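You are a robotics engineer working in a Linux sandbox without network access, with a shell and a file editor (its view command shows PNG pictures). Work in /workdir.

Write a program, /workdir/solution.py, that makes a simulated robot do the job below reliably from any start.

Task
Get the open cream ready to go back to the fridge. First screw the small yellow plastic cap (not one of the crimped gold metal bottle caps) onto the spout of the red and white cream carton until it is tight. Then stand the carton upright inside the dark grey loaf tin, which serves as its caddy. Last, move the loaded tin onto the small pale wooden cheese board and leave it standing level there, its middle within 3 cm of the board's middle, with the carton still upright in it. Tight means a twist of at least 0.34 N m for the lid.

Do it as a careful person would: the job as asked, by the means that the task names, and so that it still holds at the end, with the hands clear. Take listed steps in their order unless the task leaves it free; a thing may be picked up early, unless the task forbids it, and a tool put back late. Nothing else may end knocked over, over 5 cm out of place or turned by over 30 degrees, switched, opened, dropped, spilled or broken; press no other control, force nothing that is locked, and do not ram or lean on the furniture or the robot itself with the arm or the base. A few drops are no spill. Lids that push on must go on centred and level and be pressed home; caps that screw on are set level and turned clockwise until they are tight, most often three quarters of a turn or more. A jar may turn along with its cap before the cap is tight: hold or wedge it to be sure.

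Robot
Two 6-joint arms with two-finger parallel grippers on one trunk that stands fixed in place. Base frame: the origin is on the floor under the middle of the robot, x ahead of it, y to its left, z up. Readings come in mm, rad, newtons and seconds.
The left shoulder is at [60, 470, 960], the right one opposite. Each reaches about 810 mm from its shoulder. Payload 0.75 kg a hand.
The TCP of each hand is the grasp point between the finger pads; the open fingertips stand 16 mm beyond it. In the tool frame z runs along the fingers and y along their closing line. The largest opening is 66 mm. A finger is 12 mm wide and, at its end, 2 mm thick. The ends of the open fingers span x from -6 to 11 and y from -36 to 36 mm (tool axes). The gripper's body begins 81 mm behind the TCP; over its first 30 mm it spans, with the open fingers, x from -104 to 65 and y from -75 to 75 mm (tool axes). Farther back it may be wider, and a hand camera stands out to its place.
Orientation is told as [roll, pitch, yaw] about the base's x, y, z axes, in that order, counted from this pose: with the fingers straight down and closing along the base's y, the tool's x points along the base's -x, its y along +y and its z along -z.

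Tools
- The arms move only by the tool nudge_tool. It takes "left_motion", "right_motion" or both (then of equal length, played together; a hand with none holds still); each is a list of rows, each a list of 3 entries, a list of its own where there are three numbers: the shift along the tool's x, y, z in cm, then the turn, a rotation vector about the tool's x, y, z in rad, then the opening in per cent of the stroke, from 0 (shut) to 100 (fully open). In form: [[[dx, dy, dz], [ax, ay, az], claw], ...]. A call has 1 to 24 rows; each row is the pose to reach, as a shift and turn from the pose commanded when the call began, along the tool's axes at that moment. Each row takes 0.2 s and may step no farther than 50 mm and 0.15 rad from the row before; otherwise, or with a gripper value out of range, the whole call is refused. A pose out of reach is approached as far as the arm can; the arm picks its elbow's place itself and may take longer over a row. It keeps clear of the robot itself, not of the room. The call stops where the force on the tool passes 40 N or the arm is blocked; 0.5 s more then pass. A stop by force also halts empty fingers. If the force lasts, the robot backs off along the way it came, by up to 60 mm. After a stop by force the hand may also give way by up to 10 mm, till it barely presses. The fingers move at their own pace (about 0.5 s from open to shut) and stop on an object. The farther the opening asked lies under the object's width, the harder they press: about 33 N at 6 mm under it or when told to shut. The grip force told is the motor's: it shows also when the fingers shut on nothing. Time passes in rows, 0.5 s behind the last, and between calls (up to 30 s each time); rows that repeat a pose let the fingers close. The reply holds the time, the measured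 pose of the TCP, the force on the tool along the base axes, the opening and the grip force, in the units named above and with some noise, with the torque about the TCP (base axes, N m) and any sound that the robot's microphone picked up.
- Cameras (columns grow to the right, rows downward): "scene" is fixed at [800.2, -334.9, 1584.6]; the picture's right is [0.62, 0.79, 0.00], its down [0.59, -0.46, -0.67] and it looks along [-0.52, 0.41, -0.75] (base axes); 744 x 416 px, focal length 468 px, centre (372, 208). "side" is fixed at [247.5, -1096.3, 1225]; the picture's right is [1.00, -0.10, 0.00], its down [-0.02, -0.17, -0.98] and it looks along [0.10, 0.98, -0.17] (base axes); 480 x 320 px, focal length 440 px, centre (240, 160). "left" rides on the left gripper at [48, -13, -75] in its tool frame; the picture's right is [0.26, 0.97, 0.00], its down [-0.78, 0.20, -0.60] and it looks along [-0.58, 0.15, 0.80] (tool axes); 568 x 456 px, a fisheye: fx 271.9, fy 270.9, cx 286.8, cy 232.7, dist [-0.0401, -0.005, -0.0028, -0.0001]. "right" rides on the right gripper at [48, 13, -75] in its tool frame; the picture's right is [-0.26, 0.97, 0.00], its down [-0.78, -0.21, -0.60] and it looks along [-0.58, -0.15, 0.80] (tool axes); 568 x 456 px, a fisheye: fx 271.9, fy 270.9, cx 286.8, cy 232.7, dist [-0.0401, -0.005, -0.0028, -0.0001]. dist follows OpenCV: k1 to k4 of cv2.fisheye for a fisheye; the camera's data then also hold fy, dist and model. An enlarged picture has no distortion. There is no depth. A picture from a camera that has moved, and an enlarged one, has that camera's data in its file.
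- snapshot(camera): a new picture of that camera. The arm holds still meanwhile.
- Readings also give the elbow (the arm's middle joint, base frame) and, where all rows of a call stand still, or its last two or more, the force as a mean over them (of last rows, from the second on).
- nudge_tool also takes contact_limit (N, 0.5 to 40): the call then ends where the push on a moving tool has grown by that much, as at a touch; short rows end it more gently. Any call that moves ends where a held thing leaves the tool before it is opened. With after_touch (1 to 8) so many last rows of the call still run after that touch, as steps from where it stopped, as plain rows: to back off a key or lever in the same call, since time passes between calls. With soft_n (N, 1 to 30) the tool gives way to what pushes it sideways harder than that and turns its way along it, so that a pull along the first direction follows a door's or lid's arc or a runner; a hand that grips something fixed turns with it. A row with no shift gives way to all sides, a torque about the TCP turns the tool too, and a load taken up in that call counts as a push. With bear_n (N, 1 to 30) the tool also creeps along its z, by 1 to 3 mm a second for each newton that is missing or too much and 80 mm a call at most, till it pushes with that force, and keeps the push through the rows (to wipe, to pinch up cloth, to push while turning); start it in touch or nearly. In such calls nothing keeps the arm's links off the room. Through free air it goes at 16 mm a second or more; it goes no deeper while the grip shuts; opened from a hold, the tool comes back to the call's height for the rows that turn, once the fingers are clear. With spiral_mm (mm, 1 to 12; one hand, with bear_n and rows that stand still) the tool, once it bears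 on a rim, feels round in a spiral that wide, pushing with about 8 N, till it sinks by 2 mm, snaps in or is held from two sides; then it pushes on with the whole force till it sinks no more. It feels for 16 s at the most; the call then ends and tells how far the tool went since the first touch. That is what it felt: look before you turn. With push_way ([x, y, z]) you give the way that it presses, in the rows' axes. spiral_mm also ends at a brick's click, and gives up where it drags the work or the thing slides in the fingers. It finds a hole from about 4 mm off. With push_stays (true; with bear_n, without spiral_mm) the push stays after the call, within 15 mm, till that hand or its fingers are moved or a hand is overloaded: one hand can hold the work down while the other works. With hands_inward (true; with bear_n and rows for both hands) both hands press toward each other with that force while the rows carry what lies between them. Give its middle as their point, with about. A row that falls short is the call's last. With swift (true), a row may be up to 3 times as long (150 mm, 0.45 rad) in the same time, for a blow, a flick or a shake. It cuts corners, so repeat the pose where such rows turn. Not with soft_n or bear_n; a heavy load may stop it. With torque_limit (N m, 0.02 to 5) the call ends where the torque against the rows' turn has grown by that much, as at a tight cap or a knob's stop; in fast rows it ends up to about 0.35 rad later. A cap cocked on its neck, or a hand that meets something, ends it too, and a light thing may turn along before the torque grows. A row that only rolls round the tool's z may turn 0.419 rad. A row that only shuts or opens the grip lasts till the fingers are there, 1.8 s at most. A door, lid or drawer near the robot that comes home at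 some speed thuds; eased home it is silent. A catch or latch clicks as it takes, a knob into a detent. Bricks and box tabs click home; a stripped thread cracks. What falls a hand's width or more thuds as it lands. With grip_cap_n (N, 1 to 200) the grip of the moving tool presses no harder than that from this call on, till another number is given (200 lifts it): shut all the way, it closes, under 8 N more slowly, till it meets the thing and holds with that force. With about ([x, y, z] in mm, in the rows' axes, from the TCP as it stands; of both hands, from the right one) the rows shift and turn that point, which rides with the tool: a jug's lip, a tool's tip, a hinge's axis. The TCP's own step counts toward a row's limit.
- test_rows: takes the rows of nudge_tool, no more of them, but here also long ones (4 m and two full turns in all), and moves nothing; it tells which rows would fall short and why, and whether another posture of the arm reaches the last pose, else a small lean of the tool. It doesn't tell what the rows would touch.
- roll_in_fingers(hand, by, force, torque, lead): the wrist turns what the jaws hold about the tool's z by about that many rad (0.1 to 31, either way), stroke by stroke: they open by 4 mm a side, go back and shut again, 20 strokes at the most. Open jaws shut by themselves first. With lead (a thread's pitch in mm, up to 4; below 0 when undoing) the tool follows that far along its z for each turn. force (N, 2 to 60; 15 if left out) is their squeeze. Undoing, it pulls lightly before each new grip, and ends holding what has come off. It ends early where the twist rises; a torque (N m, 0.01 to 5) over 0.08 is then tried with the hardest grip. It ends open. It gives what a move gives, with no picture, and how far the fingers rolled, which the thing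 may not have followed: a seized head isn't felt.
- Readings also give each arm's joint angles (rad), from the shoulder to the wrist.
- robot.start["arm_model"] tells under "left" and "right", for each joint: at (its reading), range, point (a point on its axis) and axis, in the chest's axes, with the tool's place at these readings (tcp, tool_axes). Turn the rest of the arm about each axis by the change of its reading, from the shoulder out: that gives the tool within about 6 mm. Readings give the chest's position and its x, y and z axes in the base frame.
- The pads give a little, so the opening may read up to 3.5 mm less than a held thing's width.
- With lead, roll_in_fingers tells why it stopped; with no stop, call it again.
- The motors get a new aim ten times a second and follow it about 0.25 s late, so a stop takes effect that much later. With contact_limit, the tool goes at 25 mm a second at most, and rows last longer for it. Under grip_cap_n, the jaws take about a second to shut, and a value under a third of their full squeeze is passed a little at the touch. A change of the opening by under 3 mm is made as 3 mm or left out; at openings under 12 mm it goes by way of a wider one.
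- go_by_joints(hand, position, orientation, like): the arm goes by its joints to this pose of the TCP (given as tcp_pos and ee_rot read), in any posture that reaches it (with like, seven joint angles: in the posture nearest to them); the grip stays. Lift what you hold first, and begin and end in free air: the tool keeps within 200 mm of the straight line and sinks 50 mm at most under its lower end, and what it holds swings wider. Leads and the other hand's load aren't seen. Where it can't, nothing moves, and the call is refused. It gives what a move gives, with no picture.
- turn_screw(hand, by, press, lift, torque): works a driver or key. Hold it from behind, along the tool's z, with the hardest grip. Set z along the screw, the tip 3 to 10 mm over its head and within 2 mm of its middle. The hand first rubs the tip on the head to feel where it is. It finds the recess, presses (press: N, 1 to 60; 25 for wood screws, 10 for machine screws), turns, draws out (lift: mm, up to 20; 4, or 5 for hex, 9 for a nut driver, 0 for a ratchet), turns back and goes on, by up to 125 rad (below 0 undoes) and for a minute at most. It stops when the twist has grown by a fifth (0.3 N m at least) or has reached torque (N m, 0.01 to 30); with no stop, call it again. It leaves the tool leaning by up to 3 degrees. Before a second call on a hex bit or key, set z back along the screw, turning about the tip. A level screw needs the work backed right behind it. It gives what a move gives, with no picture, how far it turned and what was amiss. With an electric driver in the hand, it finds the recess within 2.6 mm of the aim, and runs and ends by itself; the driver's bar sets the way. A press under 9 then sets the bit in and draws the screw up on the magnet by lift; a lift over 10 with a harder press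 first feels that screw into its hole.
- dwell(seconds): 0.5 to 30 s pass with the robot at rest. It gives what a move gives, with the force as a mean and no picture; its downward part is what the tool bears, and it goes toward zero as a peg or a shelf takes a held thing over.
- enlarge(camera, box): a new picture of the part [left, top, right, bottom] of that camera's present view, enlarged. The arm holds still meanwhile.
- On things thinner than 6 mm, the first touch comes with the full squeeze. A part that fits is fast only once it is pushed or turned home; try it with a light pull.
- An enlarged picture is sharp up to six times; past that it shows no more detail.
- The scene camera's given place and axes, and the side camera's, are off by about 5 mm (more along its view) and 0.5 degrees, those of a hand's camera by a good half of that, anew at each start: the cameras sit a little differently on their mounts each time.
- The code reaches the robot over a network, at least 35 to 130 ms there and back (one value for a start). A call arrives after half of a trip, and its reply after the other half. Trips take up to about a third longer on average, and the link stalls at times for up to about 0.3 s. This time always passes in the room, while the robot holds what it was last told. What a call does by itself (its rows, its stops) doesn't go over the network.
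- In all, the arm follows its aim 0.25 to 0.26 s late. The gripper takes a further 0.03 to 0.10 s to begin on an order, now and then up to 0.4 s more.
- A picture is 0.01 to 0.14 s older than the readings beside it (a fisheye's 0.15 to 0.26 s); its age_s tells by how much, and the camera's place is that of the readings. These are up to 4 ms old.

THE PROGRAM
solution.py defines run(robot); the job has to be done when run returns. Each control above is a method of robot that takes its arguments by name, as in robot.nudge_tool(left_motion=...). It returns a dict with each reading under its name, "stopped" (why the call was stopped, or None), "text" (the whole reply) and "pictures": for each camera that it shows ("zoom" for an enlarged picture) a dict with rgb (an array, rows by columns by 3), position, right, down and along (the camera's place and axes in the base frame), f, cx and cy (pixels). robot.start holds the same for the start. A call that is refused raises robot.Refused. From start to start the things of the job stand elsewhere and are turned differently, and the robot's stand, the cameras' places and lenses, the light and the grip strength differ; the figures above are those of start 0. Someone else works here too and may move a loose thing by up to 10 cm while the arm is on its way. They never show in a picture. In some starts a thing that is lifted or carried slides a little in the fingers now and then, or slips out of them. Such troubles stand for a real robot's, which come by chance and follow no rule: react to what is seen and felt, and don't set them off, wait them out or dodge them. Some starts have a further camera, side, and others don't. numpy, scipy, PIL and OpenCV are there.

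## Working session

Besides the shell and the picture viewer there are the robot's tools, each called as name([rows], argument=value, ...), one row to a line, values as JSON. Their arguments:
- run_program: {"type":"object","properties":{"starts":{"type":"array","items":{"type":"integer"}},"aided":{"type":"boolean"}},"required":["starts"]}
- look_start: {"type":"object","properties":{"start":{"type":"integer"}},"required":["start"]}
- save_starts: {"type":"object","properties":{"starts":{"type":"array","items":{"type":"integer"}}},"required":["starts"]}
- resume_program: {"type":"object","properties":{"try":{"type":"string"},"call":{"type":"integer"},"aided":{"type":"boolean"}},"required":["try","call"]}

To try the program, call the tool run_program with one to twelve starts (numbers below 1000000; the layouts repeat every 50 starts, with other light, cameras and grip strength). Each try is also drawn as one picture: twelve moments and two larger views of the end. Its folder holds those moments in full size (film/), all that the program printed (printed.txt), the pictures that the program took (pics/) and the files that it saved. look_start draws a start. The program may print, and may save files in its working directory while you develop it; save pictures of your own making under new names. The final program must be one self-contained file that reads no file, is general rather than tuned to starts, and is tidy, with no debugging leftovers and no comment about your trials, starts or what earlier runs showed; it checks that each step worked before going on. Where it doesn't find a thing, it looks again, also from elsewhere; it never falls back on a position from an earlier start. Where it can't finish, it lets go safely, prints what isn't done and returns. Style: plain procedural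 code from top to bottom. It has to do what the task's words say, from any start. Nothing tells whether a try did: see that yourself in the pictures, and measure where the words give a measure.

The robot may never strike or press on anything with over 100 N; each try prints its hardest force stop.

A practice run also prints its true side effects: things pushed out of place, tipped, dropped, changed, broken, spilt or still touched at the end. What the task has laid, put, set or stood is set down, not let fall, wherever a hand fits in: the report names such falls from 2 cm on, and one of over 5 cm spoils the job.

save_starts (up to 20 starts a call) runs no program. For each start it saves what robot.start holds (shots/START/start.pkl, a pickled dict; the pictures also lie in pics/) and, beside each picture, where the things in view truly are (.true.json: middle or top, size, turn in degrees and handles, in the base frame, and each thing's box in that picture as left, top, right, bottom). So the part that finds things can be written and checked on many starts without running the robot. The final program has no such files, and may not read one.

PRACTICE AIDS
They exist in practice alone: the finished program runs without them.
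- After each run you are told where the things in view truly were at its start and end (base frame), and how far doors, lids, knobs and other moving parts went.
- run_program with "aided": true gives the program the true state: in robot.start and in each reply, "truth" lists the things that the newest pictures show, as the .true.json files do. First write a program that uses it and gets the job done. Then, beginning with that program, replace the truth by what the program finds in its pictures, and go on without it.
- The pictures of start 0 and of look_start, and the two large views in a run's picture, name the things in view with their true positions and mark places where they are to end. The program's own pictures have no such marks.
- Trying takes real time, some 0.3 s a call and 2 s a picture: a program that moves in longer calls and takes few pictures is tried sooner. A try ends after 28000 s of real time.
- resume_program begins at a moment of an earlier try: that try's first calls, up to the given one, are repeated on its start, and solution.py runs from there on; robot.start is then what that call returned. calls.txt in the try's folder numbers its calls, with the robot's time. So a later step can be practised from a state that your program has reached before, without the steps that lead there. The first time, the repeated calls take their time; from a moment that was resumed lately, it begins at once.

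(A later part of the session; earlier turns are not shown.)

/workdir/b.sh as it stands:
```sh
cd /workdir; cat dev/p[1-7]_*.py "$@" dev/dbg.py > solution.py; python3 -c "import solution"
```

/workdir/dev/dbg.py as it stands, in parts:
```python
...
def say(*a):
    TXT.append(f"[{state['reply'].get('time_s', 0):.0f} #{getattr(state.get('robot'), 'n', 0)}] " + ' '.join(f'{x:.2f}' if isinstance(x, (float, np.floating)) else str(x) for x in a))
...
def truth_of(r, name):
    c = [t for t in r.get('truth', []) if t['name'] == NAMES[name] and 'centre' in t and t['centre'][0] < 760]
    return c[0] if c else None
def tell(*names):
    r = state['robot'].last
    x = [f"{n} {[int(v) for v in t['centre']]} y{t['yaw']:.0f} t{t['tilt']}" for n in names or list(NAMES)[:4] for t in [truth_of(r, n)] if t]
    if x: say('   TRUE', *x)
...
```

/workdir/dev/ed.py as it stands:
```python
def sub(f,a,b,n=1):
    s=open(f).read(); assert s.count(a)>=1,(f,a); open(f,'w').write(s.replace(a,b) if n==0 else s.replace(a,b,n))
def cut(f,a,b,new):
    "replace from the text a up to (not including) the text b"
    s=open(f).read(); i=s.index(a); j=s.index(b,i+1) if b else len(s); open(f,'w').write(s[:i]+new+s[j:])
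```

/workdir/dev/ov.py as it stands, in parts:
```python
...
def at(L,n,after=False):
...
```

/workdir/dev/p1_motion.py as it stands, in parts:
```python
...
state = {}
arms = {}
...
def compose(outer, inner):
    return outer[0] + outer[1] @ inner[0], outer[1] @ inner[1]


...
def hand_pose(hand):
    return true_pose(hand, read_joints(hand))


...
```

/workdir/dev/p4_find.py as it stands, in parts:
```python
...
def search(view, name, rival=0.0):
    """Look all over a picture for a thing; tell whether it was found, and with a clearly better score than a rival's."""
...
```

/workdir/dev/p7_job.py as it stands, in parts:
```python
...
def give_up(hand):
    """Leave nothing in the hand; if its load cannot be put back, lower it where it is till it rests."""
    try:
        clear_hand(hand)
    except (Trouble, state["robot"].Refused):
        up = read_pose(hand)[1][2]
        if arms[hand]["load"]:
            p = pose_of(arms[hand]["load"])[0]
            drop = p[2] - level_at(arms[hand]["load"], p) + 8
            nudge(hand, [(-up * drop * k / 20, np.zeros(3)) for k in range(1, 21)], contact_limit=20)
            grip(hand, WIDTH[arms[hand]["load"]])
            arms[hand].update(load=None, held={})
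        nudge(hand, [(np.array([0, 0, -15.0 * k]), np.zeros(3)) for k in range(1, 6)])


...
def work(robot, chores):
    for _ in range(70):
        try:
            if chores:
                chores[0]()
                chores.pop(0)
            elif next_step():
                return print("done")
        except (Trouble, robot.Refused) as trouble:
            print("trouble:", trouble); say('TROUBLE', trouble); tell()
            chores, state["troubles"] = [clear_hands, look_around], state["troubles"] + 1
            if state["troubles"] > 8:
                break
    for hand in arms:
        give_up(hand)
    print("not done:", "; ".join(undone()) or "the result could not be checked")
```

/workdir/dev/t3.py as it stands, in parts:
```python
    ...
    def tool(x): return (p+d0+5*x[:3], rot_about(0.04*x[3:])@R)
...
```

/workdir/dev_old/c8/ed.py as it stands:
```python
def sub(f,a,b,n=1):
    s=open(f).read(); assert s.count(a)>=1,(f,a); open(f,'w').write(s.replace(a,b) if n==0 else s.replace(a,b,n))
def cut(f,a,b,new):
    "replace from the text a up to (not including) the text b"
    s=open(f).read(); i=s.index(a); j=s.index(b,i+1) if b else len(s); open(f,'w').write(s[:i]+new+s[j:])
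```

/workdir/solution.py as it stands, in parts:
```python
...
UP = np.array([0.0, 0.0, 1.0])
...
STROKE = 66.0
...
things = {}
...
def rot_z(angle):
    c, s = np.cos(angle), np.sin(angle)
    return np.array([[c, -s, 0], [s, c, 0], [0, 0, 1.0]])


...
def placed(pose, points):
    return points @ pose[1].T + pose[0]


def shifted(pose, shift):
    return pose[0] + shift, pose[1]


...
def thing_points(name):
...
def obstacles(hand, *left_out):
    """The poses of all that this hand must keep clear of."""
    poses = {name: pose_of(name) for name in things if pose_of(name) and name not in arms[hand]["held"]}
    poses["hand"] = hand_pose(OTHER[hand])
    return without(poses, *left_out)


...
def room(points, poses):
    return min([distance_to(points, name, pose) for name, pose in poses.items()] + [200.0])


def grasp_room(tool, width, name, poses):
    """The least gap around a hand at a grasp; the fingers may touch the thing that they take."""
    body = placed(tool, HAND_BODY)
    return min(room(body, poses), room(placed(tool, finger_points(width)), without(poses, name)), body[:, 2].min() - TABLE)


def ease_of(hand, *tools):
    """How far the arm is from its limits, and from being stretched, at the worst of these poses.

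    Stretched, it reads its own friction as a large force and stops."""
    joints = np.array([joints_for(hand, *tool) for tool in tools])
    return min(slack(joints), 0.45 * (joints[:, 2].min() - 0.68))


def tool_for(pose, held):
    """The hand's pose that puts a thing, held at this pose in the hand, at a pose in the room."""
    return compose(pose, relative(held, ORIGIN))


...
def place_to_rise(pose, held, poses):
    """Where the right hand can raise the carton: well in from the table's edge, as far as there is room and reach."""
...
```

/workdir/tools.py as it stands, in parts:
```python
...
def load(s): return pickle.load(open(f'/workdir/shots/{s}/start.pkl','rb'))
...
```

```bash
cd /workdir/dev; python3 - <<'E'
from ed import *
sub('p7_job.py','''        except (Trouble, robot.Refused) as trouble:
            print("trouble:", trouble); say('TROUBLE', trouble); tell()''','''        except Exception as trouble:
            print("trouble:", trouble); say('TROUBLE', trouble if isinstance(trouble, Trouble) else traceback.format_exc()); tell()''')
sub('p7_job.py','''    except (Trouble, state["robot"].Refused):
        up =''','''    except Exception as trouble:
        print("trouble:", trouble)
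        up =''')
E
cd ..; sh b.sh; cd dev; export OMP_NUM_THREADS=1 OPENBLAS_NUM_THREADS=1; timeout 550 python3 mock.py 0 60
```

```text
bad 0 of 60
```

run_program(starts=[400,401,402,403,404,405,406,407,408,409,410,411], aided=true)

```text
start 400: the program ran to its end; ended at 210 s after 127 calls; force stops 0; side effects: none; picture: runs/047_start400/film.png
truly, at the start (base frame, mm): light cream carton middle [491.0, 131.0, 926.0], turned 67.0 degrees; loaf tin top [359.0, -64.0, 864.0], turned 90.0 degrees; loaf tin middle [359.0, -64.0, 895.0], turned 90.0 degrees; cheese board middle [525.0, -41.0, 872.0], turned 90.0 degrees; lid middle [420.0, 219.0, 865.0], turned 90.0 degrees
truly, at the end (base frame, mm): light cream carton middle [520.0, 13.0, 955.0], turned 0.0 degrees; loaf tin top [528.0, -42.0, 889.0], turned 91.0 degrees; loaf tin middle [528.0, -42.0, 920.0], turned 91.0 degrees; cheese board middle [525.0, -41.0, 872.0], turned 90.0 degrees; lid middle [520.0, 13.0, 1020.0], turned 7.0 degrees
done

start 401: the program ran to its end; ended at 265 s after 154 calls; force stops 0; side effects: none; picture: runs/047_start401/film.png
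truly, at the start (base frame, mm): light cream carton middle [492.0, 52.0, 926.0], turned -22.0 degrees; loaf tin top [350.0, -200.0, 864.0], turned 90.0 degrees; loaf tin middle [350.0, -200.0, 895.0], turned 90.0 degrees; cheese board middle [494.0, -140.0, 872.0], turned 90.0 degrees; kitchen scale tare button middle [615.0, 706.0, 879.0], slid to -0.0 (shut 0.0, open 2.0); kitchen scale middle [670.0, 620.0, 869.0], turned 180.0 degrees; lid middle [389.0, 120.0, 865.0], turned 90.0 degrees; endive leaf middle [639.0, -158.0, 865.0], turned 148.0 degrees; endive leaf middle [634.0, -280.0, 865.0], turned -166.0 degrees
truly, at the end (base frame, mm): light cream carton middle [480.0, -81.0, 955.0], turned 1.0 degrees; loaf tin top [496.0, -139.0, 889.0], turned 91.0 degrees; loaf tin middle [496.0, -139.0, 920.0], turned 91.0 degrees; cheese board middle [494.0, -140.0, 872.0], turned 90.0 degrees; lid middle [480.0, -81.0, 1020.0], turned -39.0 degrees
truly, parts that move: kitchen scale tare button slides from 0 (shut) to 2 (open) mm: -0 at the start, -0 to -0 on the way, -0 at the end
done

start 402: the program ran to its end; ended at 197 s after 121 calls; force stops 0; side effects: none; picture: runs/047_start402/film.png
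truly, at the start (base frame, mm): light cream carton middle [411.0, 125.0, 926.0], turned 130.0 degrees; loaf tin top [373.0, -174.0, 864.0], turned 90.0 degrees; loaf tin middle [373.0, -174.0, 895.0], turned 90.0 degrees; cheese board middle [525.0, -53.0, 872.0], turned 90.0 degrees; kitchen scale tare button middle [615.0, 756.0, 879.0], slid to -0.0 (shut 0.0, open 2.0); kitchen scale middle [670.0, 670.0, 869.0], turned 180.0 degrees; lid middle [420.0, 207.0, 865.0], turned 90.0 degrees
truly, at the end (base frame, mm): light cream carton middle [547.0, 0.0, 955.0], turned 90.0 degrees; loaf tin top [530.0, -54.0, 889.0], turned 90.0 degrees; loaf tin middle [530.0, -54.0, 920.0], turned 90.0 degrees; cheese board middle [525.0, -53.0, 872.0], turned 90.0 degrees
truly, parts that move: kitchen scale tare button slides from 0 (shut) to 2 (open) mm: -0 at the start, -0 to -0 on the way, -0 at the end
done

start 403: the program ran to its end; ended at 198 s after 117 calls; force stops 0; side effects: none; picture: runs/047_start403/film.png
truly, at the start (base frame, mm): light cream carton middle [502.0, 252.0, 926.0], turned 45.0 degrees; loaf tin top [374.0, -36.0, 864.0], turned 90.0 degrees; loaf tin middle [374.0, -36.0, 895.0], turned 90.0 degrees; cheese board middle [525.0, 7.0, 872.0], turned 90.0 degrees; lid middle [420.0, 267.0, 865.0], turned 90.0 degrees; endive leaf middle [670.0, -11.0, 865.0], turned 148.0 degrees
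truly, at the end (base frame, mm): light cream carton middle [511.0, -51.0, 955.0], turned -4.0 degrees; loaf tin top [523.0, 4.0, 889.0], turned 87.0 degrees; loaf tin middle [523.0, 4.0, 920.0], turned 87.0 degrees; cheese board middle [525.0, 7.0, 872.0], turned 90.0 degrees; lid middle [511.0, -51.0, 1020.0], turned -20.0 degrees
done

start 404: the program ran to its end; ended at 222 s after 136 calls; force stops 0; side effects: none; picture: runs/047_start404/film.png
truly, at the start (base frame, mm): light cream carton middle [538.0, 126.0, 926.0], turned 1.0 degrees; loaf tin top [355.0, -58.0, 864.0], turned 90.0 degrees; loaf tin middle [355.0, -58.0, 895.0], turned 90.0 degrees; cheese board middle [525.0, -114.0, 872.0], turned 90.0 degrees; lid middle [420.0, 146.0, 865.0], turned 90.0 degrees; butter dish middle [650.0, 6.0, 872.0], turned 90.0 degrees
truly, at the end (base frame, mm): light cream carton middle [515.0, -55.0, 955.0], turned 1.0 degrees; loaf tin top [526.0, -110.0, 889.0], turned 91.0 degrees; loaf tin middle [526.0, -110.0, 920.0], turned 91.0 degrees; cheese board middle [525.0, -114.0, 872.0], turned 90.0 degrees; lid middle [515.0, -55.0, 1020.0], turned -45.0 degrees
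done

start 405: the program ran to its end; ended at 207 s after 124 calls; force stops 0; side effects: none; picture: runs/047_start405/film.png
truly, at the start (base frame, mm): light cream carton middle [354.0, 127.0, 926.0], turned 84.0 degrees; loaf tin top [403.0, -257.0, 864.0], turned 90.0 degrees; loaf tin middle [403.0, -257.0, 895.0], turned 90.0 degrees; cheese board middle [554.0, -90.0, 872.0], turned 90.0 degrees; lid middle [449.0, 170.0, 865.0], turned 90.0 degrees
truly, at the end (base frame, mm): light cream carton middle [544.0, -30.0, 955.0], turned 93.0 degrees; loaf tin top [556.0, -87.0, 889.0], turned 92.0 degrees; loaf tin middle [556.0, -87.0, 920.0], turned 92.0 degrees; cheese board middle [554.0, -90.0, 872.0], turned 90.0 degrees
done

start 406: the program ran to its end; ended at 252 s after 141 calls; force stops 0; side effects: none; picture: runs/047_start406/film.png
truly, at the start (base frame, mm): light cream carton middle [421.0, 172.0, 926.0], turned 167.0 degrees; loaf tin top [432.0, -30.0, 864.0], turned 90.0 degrees; loaf tin middle [432.0, -30.0, 895.0], turned 90.0 degrees; cheese board middle [575.0, -26.0, 872.0], turned 90.0 degrees; lid middle [470.0, 234.0, 865.0], turned 90.0 degrees
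truly, at the end (base frame, mm): light cream carton middle [570.0, 32.0, 955.0], turned 71.0 degrees; loaf tin top [579.0, -25.0, 889.0], turned 93.0 degrees; loaf tin middle [579.0, -25.0, 920.0], turned 93.0 degrees; cheese board middle [575.0, -26.0, 872.0], turned 90.0 degrees
done

start 407: the program ran to its end; ended at 268 s after 154 calls; force stops 0; side effects: none; picture: runs/047_start407/film.png
truly, at the start (base frame, mm): light cream carton middle [335.0, 162.0, 926.0], turned -165.0 degrees; loaf tin top [364.0, -156.0, 864.0], turned 90.0 degrees; loaf tin middle [364.0, -156.0, 895.0], turned 90.0 degrees; cheese board middle [525.0, -108.0, 872.0], turned 90.0 degrees; lid middle [420.0, 152.0, 865.0], turned 90.0 degrees; butter dish middle [650.0, 12.0, 872.0], turned 90.0 degrees
truly, at the end (base frame, mm): light cream carton middle [520.0, -47.0, 955.0], turned 179.0 degrees; loaf tin top [527.0, -107.0, 889.0], turned 89.0 degrees; loaf tin middle [527.0, -107.0, 920.0], turned 89.0 degrees; cheese board middle [525.0, -108.0, 872.0], turned 90.0 degrees; lid middle [520.0, -47.0, 1020.0], turned -99.0 degrees
trouble: the carton is not in the right hand
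trouble: the carton is not in the right hand
done

start 408: the program ran to its end; ended at 227 s after 135 calls; force stops 0; side effects: none; picture: runs/047_start408/film.png
truly, at the start (base frame, mm): light cream carton middle [520.0, 33.0, 926.0], turned 177.0 degrees; loaf tin top [398.0, -92.0, 864.0], turned 90.0 degrees; loaf tin middle [398.0, -92.0, 895.0], turned 90.0 degrees; cheese board middle [552.0, -140.0, 872.0], turned 90.0 degrees; lid middle [447.0, 120.0, 865.0], turned 90.0 degrees
truly, at the end (base frame, mm): light cream carton middle [537.0, -80.0, 955.0], turned -177.0 degrees; loaf tin top [551.0, -139.0, 889.0], turned 91.0 degrees; loaf tin middle [551.0, -139.0, 920.0], turned 91.0 degrees; cheese board middle [552.0, -140.0, 872.0], turned 90.0 degrees; lid middle [537.0, -79.0, 1020.0], turned -48.0 degrees
done

start 409: the program ran to its end; ended at 231 s after 136 calls; force stops 0; side effects: none; picture: runs/047_start409/film.png
truly, at the start (base frame, mm): light cream carton middle [532.0, 307.0, 926.0], turned 124.0 degrees; loaf tin top [376.0, 116.0, 864.0], turned 90.0 degrees; loaf tin middle [376.0, 116.0, 895.0], turned 90.0 degrees; cheese board middle [525.0, 38.0, 872.0], turned 90.0 degrees; lid middle [420.0, 298.0, 865.0], turned 90.0 degrees; crown cap middle [615.0, -564.0, 863.0], turned 90.0 degrees; walnut middle [635.0, -395.0, 875.0], turned 90.0 degrees
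truly, at the end (base frame, mm): light cream carton middle [518.0, 93.0, 955.0], turned 70.0 degrees; loaf tin top [528.0, 39.0, 889.0], turned 93.0 degrees; loaf tin middle [528.0, 39.0, 920.0], turned 93.0 degrees; cheese board middle [525.0, 38.0, 872.0], turned 90.0 degrees; lid middle [518.0, 93.0, 1020.0], turned -87.0 degrees
done

start 410: the program ran to its end; ended at 236 s after 138 calls; force stops 0; side effects: none; picture: runs/047_start410/film.png
truly, at the start (base frame, mm): light cream carton middle [362.0, 175.0, 926.0], turned -85.0 degrees; loaf tin top [369.0, 3.0, 864.0], turned 90.0 degrees; loaf tin middle [369.0, 3.0, 895.0], turned 90.0 degrees; cheese board middle [525.0, -70.0, 872.0], turned 90.0 degrees; lid middle [420.0, 190.0, 865.0], turned 90.0 degrees
truly, at the end (base frame, mm): light cream carton middle [522.0, -14.0, 955.0], turned -92.0 degrees; loaf tin top [532.0, -72.0, 889.0], turned 89.0 degrees; loaf tin middle [532.0, -72.0, 920.0], turned 89.0 degrees; cheese board middle [525.0, -70.0, 872.0], turned 90.0 degrees; lid middle [522.0, -14.0, 1020.0], turned -80.0 degrees
done

start 411: the program ran to its end; ended at 182 s after 112 calls; force stops 0; side effects: none; picture: runs/047_start411/film.png
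truly, at the start (base frame, mm): light cream carton middle [336.0, 63.0, 926.0], turned 123.0 degrees; loaf tin top [356.0, -189.0, 864.0], turned 90.0 degrees; loaf tin middle [356.0, -189.0, 895.0], turned 90.0 degrees; cheese board middle [525.0, -78.0, 872.0], turned 90.0 degrees; lid middle [420.0, 182.0, 865.0], turned 90.0 degrees; endive leaf middle [665.0, -218.0, 865.0], turned -166.0 degrees; endive leaf middle [670.0, -96.0, 865.0], turned 148.0 degrees
truly, at the end (base frame, mm): light cream carton middle [521.0, -22.0, 955.0], turned 90.0 degrees; loaf tin top [529.0, -77.0, 889.0], turned 90.0 degrees; loaf tin middle [529.0, -77.0, 920.0], turned 90.0 degrees; cheese board middle [525.0, -78.0, 872.0], turned 90.0 degrees; lid middle [521.0, -22.0, 1020.0], turned -55.0 degrees
done
```

```bash
cd /workdir; python3 - <<'E'
import pickle,glob,re,collections,numpy as np
sounds=collections.Counter()
for d in sorted(glob.glob('runs/04[27]_*')):
    T=open(d+'/trace.txt').read().split('\n')
    turns=[(float(l.split()[3]),float(l.split()[4])) for l in T if '   turn' in l]
    h=[float(l.split()[6]) for l in T if 'cap from spout' in l]
    idle=np.median([t for a,t in turns if t<0.25])
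    print(d[5:],'idle %.2f'%idle,'last',[(round(a),t) for a,t in turns[-4:]],'h',h[-1],'sets',sum('hover' in l for l in T))
    for e in pickle.load(open(d+'/log.pkl','rb')):
        for l in e['r'].get('text','').split('\n'):
            if re.search('sound|heard|crack|thud|click',l): sounds[l[:80]]+=1
print(sounds)
E
```

```text
042_start112 idle 0.08 last [(57, 0.09), (73, 0.06), (88, 0.36), (93, 0.52)] h -6.88 sets 1
042_start200 idle 0.08 last [(58, 0.06), (75, 0.08), (90, 0.4), (95, 0.52)] h -6.51 sets 1
042_start202 idle 0.08 last [(74, 0.09), (89, 0.38), (94, 0.47), (97, 0.55)] h -7.51 sets 1
042_start205 idle 0.06 last [(75, 0.08), (89, 0.43), (93, 0.44), (96, 0.55)] h -7.22 sets 1
042_start218 idle 0.06 last [(59, 0.06), (75, 0.07), (89, 0.37), (95, 0.54)] h -6.62 sets 1
042_start253 idle 0.07 last [(59, 0.08), (75, 0.09), (90, 0.37), (95, 0.55)] h -6.58 sets 1
042_start306 idle 0.08 last [(59, 0.07), (75, 0.05), (90, 0.42), (94, 0.51)] h -6.91 sets 1
042_start307 idle 0.08 last [(58, 0.1), (74, 0.1), (89, 0.35), (95, 0.54)] h -6.65 sets 1
042_start310 idle 0.08 last [(73, 0.1), (88, 0.35), (94, 0.46), (97, 0.55)] h -6.99 sets 1
042_start314 idle 0.07 last [(75, 0.07), (90, 0.41), (95, 0.52), (98, 0.61)] h -7.2 sets 1
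042_start317 idle 0.06 last [(60, 0.05), (76, 0.03), (91, 0.31), (98, 0.53)] h -7.36 sets 1
042_start9 idle 0.08 last [(59, 0.06), (75, 0.07), (90, 0.4), (94, 0.5)] h -7.02 sets 1
047_start400 idle 0.06 last [(75, 0.06), (90, 0.4), (96, 0.51), (98, 0.56)] h -6.57 sets 1
047_start401 idle 0.07 last [(58, 0.06), (74, 0.07), (89, 0.37), (94, 0.51)] h -6.7 sets 1
047_start402 idle 0.07 last [(58, 0.03), (75, 0.08), (90, 0.39), (95, 0.56)] h -7.15 sets 1
047_start403 idle 0.07 last [(58, 0.07), (74, 0.06), (89, 0.34), (96, 0.5)] h -6.61 sets 1
047_start404 idle 0.06 last [(53, 0.03), (68, 0.1), (83, 0.28), (91, 0.49)] h -6.3 sets 1
047_start405 idle 0.04 last [(58, 0.07), (75, 0.06), (90, 0.38), (95, 0.54)] h -7.5 sets 1
047_start406 idle 0.08 last [(59, 0.04), (75, 0.08), (90, 0.38), (95, 0.51)] h -7.34 sets 1
047_start407 idle 0.08 last [(57, 0.09), (74, 0.06), (88, 0.36), (95, 0.59)] h -6.29 sets 1
047_start408 idle 0.07 last [(56, 0.09), (72, 0.08), (87, 0.36), (92, 0.55)] h -6.54 sets 1
047_start409 idle 0.06 last [(59, 0.04), (75, 0.04), (90, 0.39), (95, 0.55)] h -7.45 sets 1
047_start410 idle 0.08 last [(58, 0.05), (74, 0.07), (89, 0.34), (97, 0.55)] h -7.3 sets 1
047_start411 idle 0.07 last [(74, 0.07), (89, 0.36), (95, 0.42), (100, 0.55)] h -7.02 sets 1
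Counter({'heard: thud': 1})
```

run_program(starts=[20,21,22,23,24,25,26,27,28,29,30,31], aided=false)

```text
start 20: the program ran to its end; ended at 233 s after 147 calls; force stops 0; side effects: none; picture: runs/048_start20/film.png
truly, at the start (base frame, mm): light cream carton middle [404.0, 63.0, 926.0], turned 103.0 degrees; loaf tin top [351.0, -130.0, 864.0], turned 90.0 degrees; loaf tin middle [351.0, -130.0, 895.0], turned 90.0 degrees; cheese board middle [496.0, -90.0, 872.0], turned 90.0 degrees; lid middle [391.0, 170.0, 865.0], turned 90.0 degrees; endive leaf middle [636.0, -230.0, 865.0], turned -166.0 degrees; endive leaf middle [641.0, -108.0, 865.0], turned 148.0 degrees; endive leaf middle [671.0, -175.0, 865.0], turned 170.0 degrees; butter dish middle [621.0, 30.0, 872.0], turned 90.0 degrees
truly, at the end (base frame, mm): light cream carton middle [515.0, -25.0, 955.0], turned 90.0 degrees; loaf tin top [498.0, -93.0, 889.0], turned 90.0 degrees; loaf tin middle [498.0, -93.0, 920.0], turned 90.0 degrees; cheese board middle [496.0, -90.0, 872.0], turned 90.0 degrees; lid middle [515.0, -25.0, 1020.0], turned -101.0 degrees
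done

start 21: the program ran to its end; ended at 204 s after 123 calls; force stops 0; side effects: none; picture: runs/048_start21/film.png
truly, at the start (base frame, mm): light cream carton middle [419.0, 106.0, 926.0], turned -69.0 degrees; loaf tin top [359.0, -142.0, 864.0], turned 90.0 degrees; loaf tin middle [359.0, -142.0, 895.0], turned 90.0 degrees; cheese board middle [525.0, -62.0, 872.0], turned 90.0 degrees; kitchen scale tare button middle [615.0, 756.0, 879.0], slid to -0.0 (shut 0.0, open 2.0); lid middle [420.0, 198.0, 865.0], turned 90.0 degrees; kitchen scale middle [670.0, 670.0, 869.0], turned 180.0 degrees
truly, at the end (base frame, mm): light cream carton middle [511.0, -5.0, 955.0], turned -88.0 degrees; loaf tin top [525.0, -60.0, 889.0], turned 92.0 degrees; loaf tin middle [525.0, -60.0, 920.0], turned 92.0 degrees; cheese board middle [525.0, -62.0, 872.0], turned 90.0 degrees; lid middle [511.0, -5.0, 1020.0], turned -3.0 degrees
truly, parts that move: kitchen scale tare button slides from 0 (shut) to 2 (open) mm: -0 at the start, -0 to -0 on the way, -0 at the end
done

start 22: the program ran to its end; ended at 235 s after 145 calls; force stops 0; side effects: none; picture: runs/048_start22/film.png
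truly, at the start (base frame, mm): light cream carton middle [535.0, 85.0, 926.0], turned 138.0 degrees; loaf tin top [429.0, -106.0, 864.0], turned 90.0 degrees; loaf tin middle [429.0, -106.0, 895.0], turned 90.0 degrees; cheese board middle [575.0, -101.0, 872.0], turned 90.0 degrees; lid middle [470.0, 159.0, 865.0], turned 90.0 degrees; kitchen scale tare button middle [665.0, 706.0, 879.0], slid to -0.0 (shut 0.0, open 2.0)
truly, at the end (base frame, mm): light cream carton middle [564.0, -43.0, 955.0], turned 92.0 degrees; loaf tin top [575.0, -100.0, 889.0], turned 92.0 degrees; loaf tin middle [575.0, -100.0, 920.0], turned 92.0 degrees; cheese board middle [575.0, -101.0, 872.0], turned 90.0 degrees
truly, parts that move: kitchen scale tare button slides from 0 (shut) to 2 (open) mm: -0 at the start, -0 to -0 on the way, -0 at the end
done

start 23: the program ran to its end; ended at 206 s after 122 calls; force stops 0; side effects: none; picture: runs/048_start23/film.png
truly, at the start (base frame, mm): light cream carton middle [514.0, 96.0, 926.0], turned 3.0 degrees; loaf tin top [350.0, -61.0, 864.0], turned 90.0 degrees; loaf tin middle [350.0, -61.0, 895.0], turned 90.0 degrees; cheese board middle [525.0, -55.0, 872.0], turned 90.0 degrees; kitchen scale tare button middle [615.0, 706.0, 879.0], slid to -0.0 (shut 0.0, open 2.0); lid middle [420.0, 205.0, 865.0], turned 90.0 degrees; kitchen scale middle [670.0, 620.0, 869.0], turned 180.0 degrees
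truly, at the end (base frame, mm): light cream carton middle [519.0, 0.0, 955.0], turned 1.0 degrees; loaf tin top [525.0, -54.0, 889.0], turned 91.0 degrees; loaf tin middle [525.0, -54.0, 920.0], turned 91.0 degrees; cheese board middle [525.0, -55.0, 872.0], turned 90.0 degrees
truly, parts that move: kitchen scale tare button slides from 0 (shut) to 2 (open) mm: -0 at the start, -0 to -0 on the way, -0 at the end
done

start 24: the program ran to its end; ended at 223 s after 137 calls; force stops 0; side effects: none; picture: runs/048_start24/film.png
truly, at the start (base frame, mm): light cream carton middle [543.0, 99.0, 926.0], turned 175.0 degrees; loaf tin top [397.0, -167.0, 864.0], turned 90.0 degrees; loaf tin middle [397.0, -167.0, 895.0], turned 90.0 degrees; cheese board middle [542.0, -140.0, 872.0], turned 90.0 degrees; lid middle [437.0, 120.0, 865.0], turned 90.0 degrees
truly, at the end (base frame, mm): light cream carton middle [537.0, -84.0, 955.0], turned -179.0 degrees; loaf tin top [544.0, -140.0, 889.0], turned 91.0 degrees; loaf tin middle [544.0, -140.0, 920.0], turned 91.0 degrees; cheese board middle [542.0, -140.0, 872.0], turned 90.0 degrees; lid middle [537.0, -84.0, 1020.0], turned -57.0 degrees
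done

start 25: the program ran to its end; ended at 829 s after 470 calls; force stops 0; side effects: cream carton tipped; cream carton was dropped, not set down; picture: runs/048_start25/film.png
truly, at the start (base frame, mm): light cream carton middle [359.0, 253.0, 926.0], turned 91.0 degrees; loaf tin top [362.0, -79.0, 864.0], turned 90.0 degrees; loaf tin middle [362.0, -79.0, 895.0], turned 90.0 degrees; cheese board middle [509.0, -26.0, 872.0], turned -92.0 degrees; lid middle [420.0, 245.0, 865.0], turned 90.0 degrees; butter dish middle [650.0, 105.0, 872.0], turned 90.0 degrees
truly, at the end (base frame, mm): light cream carton middle [399.0, 138.0, 28.0], turned -115.0 degrees; loaf tin top [362.0, -79.0, 864.0], turned 90.0 degrees; loaf tin middle [362.0, -79.0, 895.0], turned 90.0 degrees; cheese board middle [509.0, -26.0, 872.0], turned -92.0 degrees
truly, parts that move: kitchen scale tare button slides from 0 (shut) to 2 (open) mm: -0 at the start, -0 to -0 on the way, -0 at the end
trouble: the carton is not in the right hand
trouble: the carton was not found
trouble: the carton was not found
trouble: the carton was not found
trouble: the carton was not found
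trouble: the carton was not found
trouble: the carton was not found
trouble: the carton was not found
trouble: the carton was not found
not done: the carton does not stand in the tin; the tin does not stand on the board

start 26: the program ran to its end; ended at 231 s after 140 calls; force stops 0; side effects: none; picture: runs/048_start26/film.png
truly, at the start (base frame, mm): light cream carton middle [456.0, 16.0, 926.0], turned -106.0 degrees; loaf tin top [396.0, -224.0, 864.0], turned 90.0 degrees; loaf tin middle [396.0, -224.0, 895.0], turned 90.0 degrees; cheese board middle [551.0, -140.0, 872.0], turned 90.0 degrees; lid middle [446.0, 120.0, 865.0], turned 90.0 degrees; endive leaf middle [696.0, -158.0, 865.0], turned 148.0 degrees
truly, at the end (base frame, mm): light cream carton middle [541.0, -88.0, 955.0], turned -90.0 degrees; loaf tin middle [553.0, -138.0, 920.0], turned 91.0 degrees; cheese board middle [551.0, -140.0, 872.0], turned 90.0 degrees; lid middle [541.0, -88.0, 1020.0], turned -53.0 degrees
done

start 27: the program ran to its end; ended at 177 s after 105 calls; force stops 0; side effects: none; picture: runs/048_start27/film.png
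truly, at the start (base frame, mm): light cream carton middle [408.0, 128.0, 926.0], turned 38.0 degrees; loaf tin top [380.0, -96.0, 864.0], turned 90.0 degrees; loaf tin middle [380.0, -96.0, 895.0], turned 90.0 degrees; cheese board middle [525.0, 31.0, 872.0], turned 90.0 degrees; lid middle [420.0, 291.0, 865.0], turned 90.0 degrees
truly, at the end (base frame, mm): light cream carton middle [514.0, 93.0, 955.0], turned 3.0 degrees; loaf tin top [530.0, 33.0, 889.0], turned 93.0 degrees; loaf tin middle [530.0, 33.0, 920.0], turned 93.0 degrees; cheese board middle [525.0, 31.0, 872.0], turned 90.0 degrees; lid middle [514.0, 93.0, 1020.0], turned -57.0 degrees
done

start 28: the program ran to its end; ended at 204 s after 125 calls; force stops 0; side effects: none; picture: runs/048_start28/film.png
truly, at the start (base frame, mm): light cream carton middle [494.0, 76.0, 926.0], turned -138.0 degrees; loaf tin top [379.0, -261.0, 864.0], turned 90.0 degrees; loaf tin middle [379.0, -261.0, 895.0], turned 90.0 degrees; cheese board middle [525.0, -86.0, 872.0], turned 90.0 degrees; kitchen scale tare button middle [615.0, 706.0, 879.0], slid to -0.0 (shut 0.0, open 2.0); kitchen scale middle [670.0, 620.0, 869.0], turned -180.0 degrees; lid middle [420.0, 174.0, 865.0], turned 90.0 degrees
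truly, at the end (base frame, mm): light cream carton middle [517.0, -26.0, 955.0], turned -180.0 degrees; loaf tin top [528.0, -86.0, 889.0], turned 91.0 degrees; loaf tin middle [528.0, -86.0, 920.0], turned 91.0 degrees; cheese board middle [525.0, -86.0, 872.0], turned 90.0 degrees; lid middle [517.0, -26.0, 1020.0], turned -91.0 degrees
truly, parts that move: kitchen scale tare button slides from 0 (shut) to 2 (open) mm: -0 at the start, -0 to -0 on the way, -0 at the end
done

start 29: the program ran to its end; ended at 196 s after 120 calls; force stops 0; side effects: none; picture: runs/048_start29/film.png
truly, at the start (base frame, mm): light cream carton middle [485.0, 103.0, 926.0], turned 37.0 degrees; loaf tin top [346.0, -167.0, 864.0], turned 90.0 degrees; loaf tin middle [346.0, -167.0, 895.0], turned 90.0 degrees; cheese board middle [491.0, -90.0, 872.0], turned 90.0 degrees; endive leaf middle [631.0, -230.0, 865.0], turned -166.0 degrees; endive leaf middle [636.0, -108.0, 865.0], turned 148.0 degrees; lid middle [386.0, 170.0, 865.0], turned 90.0 degrees; endive leaf middle [666.0, -175.0, 865.0], turned 170.0 degrees; butter dish middle [616.0, 30.0, 872.0], turned 90.0 degrees
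truly, at the end (base frame, mm): light cream carton middle [482.0, -35.0, 955.0], turned 0.0 degrees; loaf tin top [491.0, -90.0, 889.0], turned 91.0 degrees; loaf tin middle [491.0, -90.0, 920.0], turned 91.0 degrees; cheese board middle [491.0, -90.0, 872.0], turned 90.0 degrees; lid middle [482.0, -35.0, 1020.0], turned -98.0 degrees
done

start 30: the program ran to its end; ended at 198 s after 122 calls; force stops 0; side effects: none; picture: runs/048_start30/film.png
truly, at the start (base frame, mm): light cream carton middle [382.0, 64.0, 926.0], turned -69.0 degrees; loaf tin top [370.0, -135.0, 864.0], turned 90.0 degrees; loaf tin middle [370.0, -135.0, 895.0], turned 90.0 degrees; cheese board middle [525.0, -43.0, 872.0], turned 90.0 degrees; lid middle [420.0, 217.0, 865.0], turned 90.0 degrees; butter dish middle [650.0, 77.0, 872.0], turned 90.0 degrees
truly, at the end (base frame, mm): light cream carton middle [519.0, 15.0, 955.0], turned -92.0 degrees; loaf tin top [529.0, -42.0, 889.0], turned 89.0 degrees; loaf tin middle [529.0, -42.0, 920.0], turned 89.0 degrees; cheese board middle [525.0, -43.0, 872.0], turned 90.0 degrees; lid middle [519.0, 15.0, 1020.0], turned 80.0 degrees
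done

start 31: the program ran to its end; ended at 204 s after 118 calls; force stops 0; side effects: none; picture: runs/048_start31/film.png
truly, at the start (base frame, mm): light cream carton middle [508.0, 82.0, 926.0], turned 165.0 degrees; loaf tin top [350.0, -156.0, 864.0], turned 90.0 degrees; loaf tin middle [350.0, -156.0, 895.0], turned 90.0 degrees; cheese board middle [506.0, -90.0, 872.0], turned 90.0 degrees; kitchen scale tare button middle [615.0, 756.0, 879.0], slid to -0.0 (shut 0.0, open 2.0); lid middle [401.0, 170.0, 865.0], turned 90.0 degrees; kitchen scale middle [670.0, 670.0, 869.0], turned 180.0 degrees; endive leaf middle [651.0, -108.0, 865.0], turned 148.0 degrees
truly, at the end (base frame, mm): light cream carton middle [498.0, -34.0, 955.0], turned -179.0 degrees; loaf tin top [508.0, -91.0, 889.0], turned 91.0 degrees; loaf tin middle [508.0, -91.0, 920.0], turned 91.0 degrees; cheese board middle [506.0, -90.0, 872.0], turned 90.0 degrees; lid middle [498.0, -34.0, 1020.0], turned -82.0 degrees
truly, parts that move: kitchen scale tare button slides from 0 (shut) to 2 (open) mm: -0 at the start, -0 to -0 on the way, -0 at the end
done
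```

```bash
cd /workdir; grep -v "candidate" runs/048_start25/trace.txt | grep -m1 -B22 -A3 TROUBLE | cut -c1-230; grep -h "spot\|as it is" runs/048_start25/trace.txt; python3 - <<'E'
import pickle
L=pickle.load(open('/workdir/runs/048_start25/log.pkl','rb'))
for e in L:
    if e['r'].get('stopped'): print(e['n'],e['r']['text'][:900]); break
E
```

```text
[104 #65]    turn 88.79 0.41 [ 351.6  160.1 1004.2] [344.5 151.2 947.4]
[106 #66]    turn 94.43 0.56 [ 351.6  160.1 1004.2] [344.6 151.2 947.5]
[106 #67]   load carton 0.50 moved [-0.1  0.  -0.2] [ 0.2 -0.1 -0.1] tilt [1. 0.]
[106 #67] cap from spout 0.14 -6.36 along -0.41 tilt 0.42 q 0.58 axis [-0.8  0.6]
[114 #71] lifted r p [344.7 152.  951.1] F [ 1.5  4.4 -6.6] M [0.08, 0.24, 0.21] o 53.70 g 15.00 q5 -78.53 
[114 #72]   load carton 0.59 moved [ 0.   0.2 -0.1] [ 0.2  0.1 -0.1] tilt [-0.1  1.6]
[116 #73] over [358.5 149.  963.4] r p [358.5 149.  954.1] F [ 1.7  3.7 -7.1] M [0.02, 0.07, 0.35] o 53.70 g 16.30 q5 -76.02 
[116 #74]   load carton 0.61 moved [-0.   0.2 -0.1] [ 0.1 -0.  -0.1] tilt [-0.   0.9]
[119 #75] lifted r p [ 358.7  148.6 1021.7] F [-0.3  0.5 -5.3] M [-0.01, 0.16, -0.03] o 53.30 g 12.20 q5 -98.70 
[119 #76]   load carton 0.52 moved [-17.4   1.1   3.9] [-0.7 -2.1 -0.8] tilt [1.  3.4]
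[122 #77] low r p [359.7 141.8 986.6] F [2.2 4.  3.6] M [-0.02, 0.26, 0.27] o 53.30 g 12.50 q5 -68.98 
[125 #78] down [357.  142.3 964.4] goal [368.8 155.9 860. ] r p [357.7 142.4 983.7] F [ 0.2 -1.9  6.4] M [-0.12, -0.45, -0.24] o 53.30 g 12.40 q5 -65.71 
[126 #79] let go r p [355.7 143.2 977.7] F [1.9 4.9 3.1] M [0.03, -0.07, -0.27] o 66.00 g 0.00 q5 -65.01 
[128 #80] as it is 0.99
[130 #82]   seen right carton [374.6 159.7] -45 q0.52
[132 #84]   seen right carton [374.6 159.9] -45 q0.57
[134 #85] close on carton miss [-4.7  1.6  0.8]
[136 #86] gripped r p [362.3 147.8 954.2] F [ 0.1 -2.4 -0.3] M [-0.04, -0.07, 0.01] o 53.80 g 15.40 q5 -74.21 
[136 #87]   load carton 0.68 moved [-0.9 -0.2 -1.8] [-0.4 -0.9 -0.3] tilt [0.3 0.5]
[137 #88] lifted r p [362.1 148.1 960.1] F [-1.  -4.9 -5.7] M [0.02, 0.12, 0.31] o 53.60 g 14.60 q5 -80.28 
[137 #89]   load carton 0.69 moved [ 0.2 -0.2  0.4] [-0.   0.3  0.1] tilt [-0.2  1.5]
[137 #90] STOPPED stopped in row 13 (right hand): the held thing left the tool; the commanded pose is now the measured one
[142 #90] TROUBLE the carton is not in the right hand
[152 #95]   seen scene+ board [510.2 -27.2] 88 q0.76 tin [362.9 -79.8] 90 q0.70
[152 #96]   seen scene tin [363.2 -79.9] 90 q0.75 board [510.3 -27.2] 88 q0.61
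[152 #97]   seen scene+ tin [363.1 -80. ] 90 q0.68 board [510.3 -27.4] 88 q0.67
[19 #10] as it is -1.30
[19 #10] spot 1.23 [351.8 160.  860. ]
[42 #24] as it is 1.23
[128 #80] as it is 0.99
90 time_s: 141.9
left_tcp_pos: [175.0, 294.2, 1070.0]
left_ee_rot: [0.014, -0.122, -0.791]
left_force: [-2.8, 1.9, -4.8]
left_moment: [-0.29, -0.18, -0.01]
left_opening: 65.9
left_grasp_force: 0.0
left_joint angles: [1.033, -0.571, 0.0, 2.063, -0.044, 1.534, 0.241]
left_elbow: [3.1, 566.0, 1245.0]
right_tcp_pos: [366.5, 144.9, 1039.2]
right_ee_rot: [-0.026, 1.204, -2.395]
right_force: [-0.4, -1.0, 0.3]
right_moment: [0.04, -0.02, 0.05]
right_opening: 7.5
right_grasp_force: 0.0
right_joint angles: [1.227, 0.611, 0.0, 1.168, -1.161, 0.461, -1.841]
right_elbow: [134.1, -261.9, 1171.9]
right joints allow a turn about the tool's z of: [4.887, -1.222]
chest position: [0.1, 0.1, 960.0]
chest axes: [[1.0, 0.0, 0.0], [0.0, 1.0, 0.0], [0.0, 0.0, 1.0]]
heard: thud, thud, thud, thud
stopped in row 13 (right hand): the held thing left the tool; the commanded pose is now the measured one
```

View /workdir/runs/048_start25/film.png

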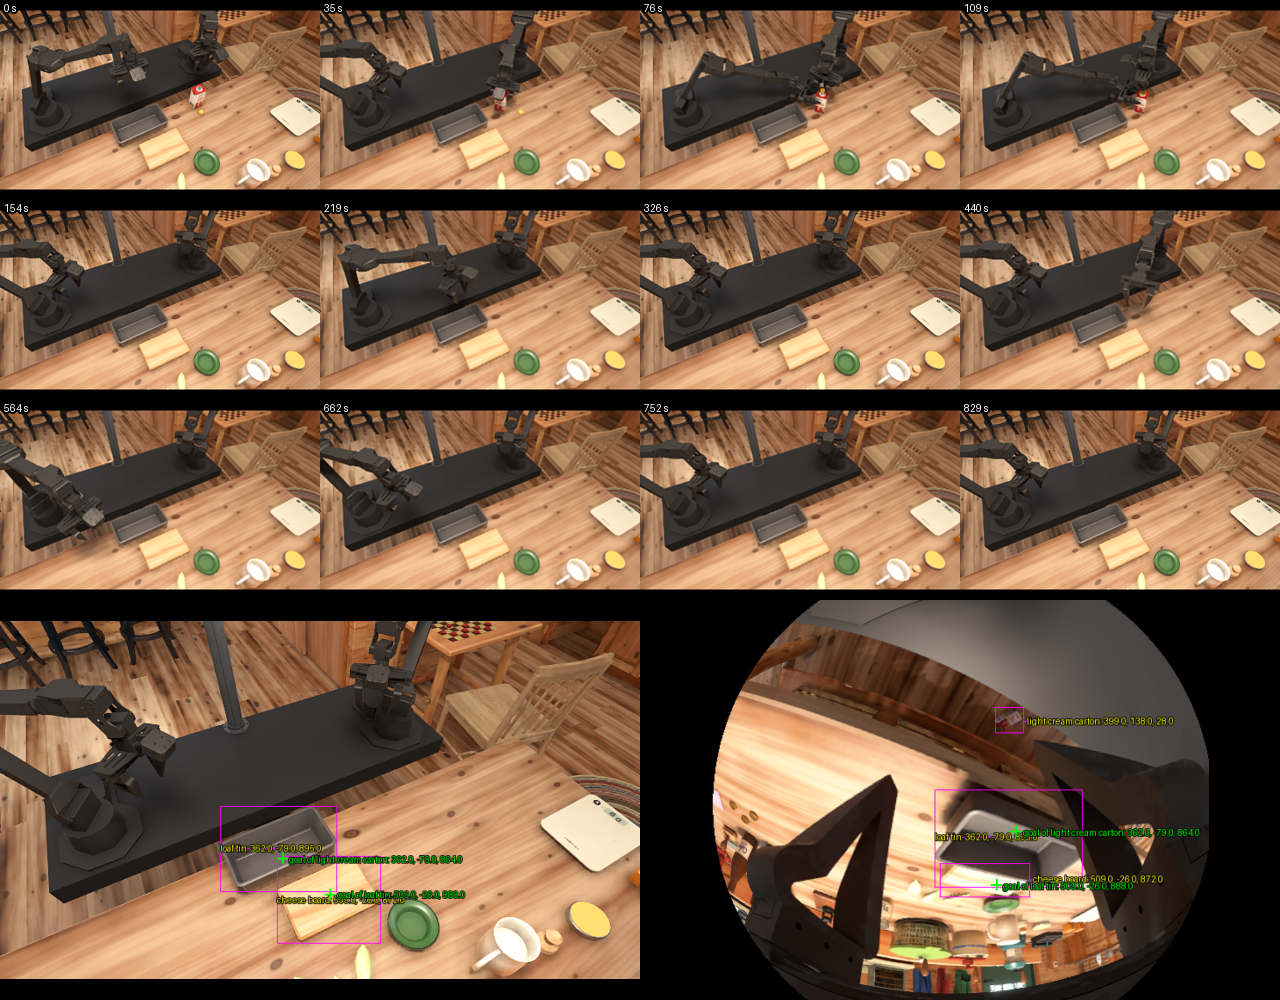

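```bash
cd /workdir/dev; cat > t57.py <<'E'
from ov import *
import glob
for d in sorted(glob.glob('/workdir/runs/0[234]*')):
    try: L=pickle.load(open(d+'/log.pkl','rb'))
    except Exception: continue
    for i,e in enumerate(L):
        if 'left the tool' in str(e['r'].get('stopped')):
            h='right' if 'right_motion' in e['kw'] else 'left'; a=e['snap']['arms'][h]
            if a['load'] not in('carton','cap','tin'): continue
            S.state['reply']=e['r']; S.arms.update(e['snap']['arms']); p,R=S.compose(S.hand_pose(h),a['held'][a['load']]); z=S.hand_pose(h)[1][:,2]
            t=next((t for x in L[i+1:] for t in [S.truth_of(x['r'],a['load'])] if t),None)
            print(d[14:],e['n'],h[0],a['load'],'at',p.round(),'heading %.0f'%np.degrees(np.arctan2(z[1],z[0])),t and ('ends',[int(v) for v in t['centre']],'tilt',t['tilt'],'went',(np.array(t['centre'][:2])-p[:2]).round()))
E
python3 t57.py
```

```text
026_start13 207 r carton at [334.  80. 962.] heading 17 ('ends', [331, 81, 926], 'tilt', 0, 'went', array([-3.,  1.]))
026_start15 76 r carton at [364. 131. 955.] heading 23 ('ends', [359, 130, 926], 'tilt', 0, 'went', array([-5., -1.]))
026_start18 82 r carton at [354.  68. 955.] heading 42 ('ends', [327, 192, 28], 'tilt', 91, 'went', array([-27., 124.]))
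026_start2 78 r carton at [376.  80. 956.] heading 23 ('ends', [411, 29, 888], 'tilt', 91, 'went', array([ 35., -51.]))
027_start2 78 r carton at [376. 122. 955.] heading 28 None
032_start2 136 r carton at [367. 150. 947.] heading 42 ('ends', [423, 81, 902], 'tilt', 77, 'went', array([ 56., -69.]))
032_start2 242 r carton at [372. 154. 952.] heading 42 ('ends', [366, 146, 926], 'tilt', 0, 'went', array([-6., -8.]))
033_start53 74 r carton at [366. 152. 921.] heading 25 ('ends', [364, 149, 926], 'tilt', 0, 'went', array([-2., -3.]))
033_start63 77 r carton at [379. -23. 954.] heading 6 ('ends', [382, 6, 926], 'tilt', 0, 'went', array([ 3., 29.]))
034_start104 84 r carton at [360. 167. 945.] heading 46 ('ends', [354, 163, 926], 'tilt', 0, 'went', array([-6., -4.]))
036_start112 89 r carton at [396. 178. 924.] heading 48 ('ends', [394, 176, 926], 'tilt', 0, 'went', array([-2., -2.]))
042_start205 84 r carton at [417. 121. 950.] heading 34 ('ends', [339, 63, 888], 'tilt', 91, 'went', array([-78., -58.]))
042_start314 77 r carton at [358. -83. 960.] heading 2 ('ends', [354, -69, 930], 'tilt', 0, 'went', array([-4., 14.]))Traceback (most recent call last):
  File "/workdir/dev/t57.py", line 8, in <module>
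    h='right' if 'right_motion' in e['kw'] else 'left'; a=e['snap']['arms'][h]
                                                          ~~~~~~~~~~~~~~~~~^^^
KeyError: 'left'
```

```bash
cd /workdir/dev; cat > t58.py <<'E'
from ov import *
import glob,time
from itertools import product
from solution import *
np.set_printoptions(precision=0,suppress=True)
for d in sorted(glob.glob('/workdir/runs/04[78]*')):
    L=pickle.load(open(d+'/log.pkl','rb'))
    i=[k for k,e in enumerate(L) if e['snap']['state'].get('cap')=='tight' and e['name']=='snapshot'][0]; at(L,L[i]['n'])
    pose,held,poses=things['carton']['pose'],arms['right']['held']['carton'],obstacles('right')
    old=place_to_rise(pose,held,poses); out=[]
    for lim in (0.17,0.12):
        best=(0,)
        for inward,aside,turn in product(range(0,130,15),range(-90,61,15),(-0.3,0,0.3,0.6,0.9,1.2)):
            goal=(pose[0]+[inward,aside,0],rot_z(turn)@pose[1]); tool=shifted(tool_for(goal,held),16*UP)
            if ease_of('right',tool,shifted(tool,80*UP))>lim and grasp_room(tool,STROKE,'carton',poses)>14 and room(placed(goal,thing_points('carton')),poses)>20:
                best=max(best,(round(goal[0][0]),round(goal[0][1]),round(np.degrees(np.arctan2(tool[1][1,2],tool[1][0,2])))))
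        out.append(best)
    print(d[14:],'tin',poses['tin'][0][:2],'board',poses['board'][0][:2],'spot',pose[0][:2],'old',old and old[0][:2],'best',*out)
E
python3 t58.py
```

```text
Traceback (most recent call last):
  File "/workdir/dev/t58.py", line 8, in <module>
    i=[k for k,e in enumerate(L) if e['snap']['state'].get('cap')=='tight' and e['name']=='snapshot'][0]; at(L,L[i]['n'])
                                                                                                          ~~^^^^^^^^^^^^^
  File "/workdir/dev/ov.py", line 13, in at
    return S.hand_view(h,e['r']['pictures'][h]) if h in S.arms else S.room_view(h,e['r']['pictures']['zoom' if 'box' in e['kw'] else h])
           ~~~~~~~~~~~^^^^^^^^^^^^^^^^^^^^^^^^^
  File "/workdir/solution.py", line 515, in hand_view
    rows, columns = np.indices(view["rgb"].shape[:2])
    ^^^^^^^^^^^^^
ValueError: not enough values to unpack (expected 2, got 1)
```

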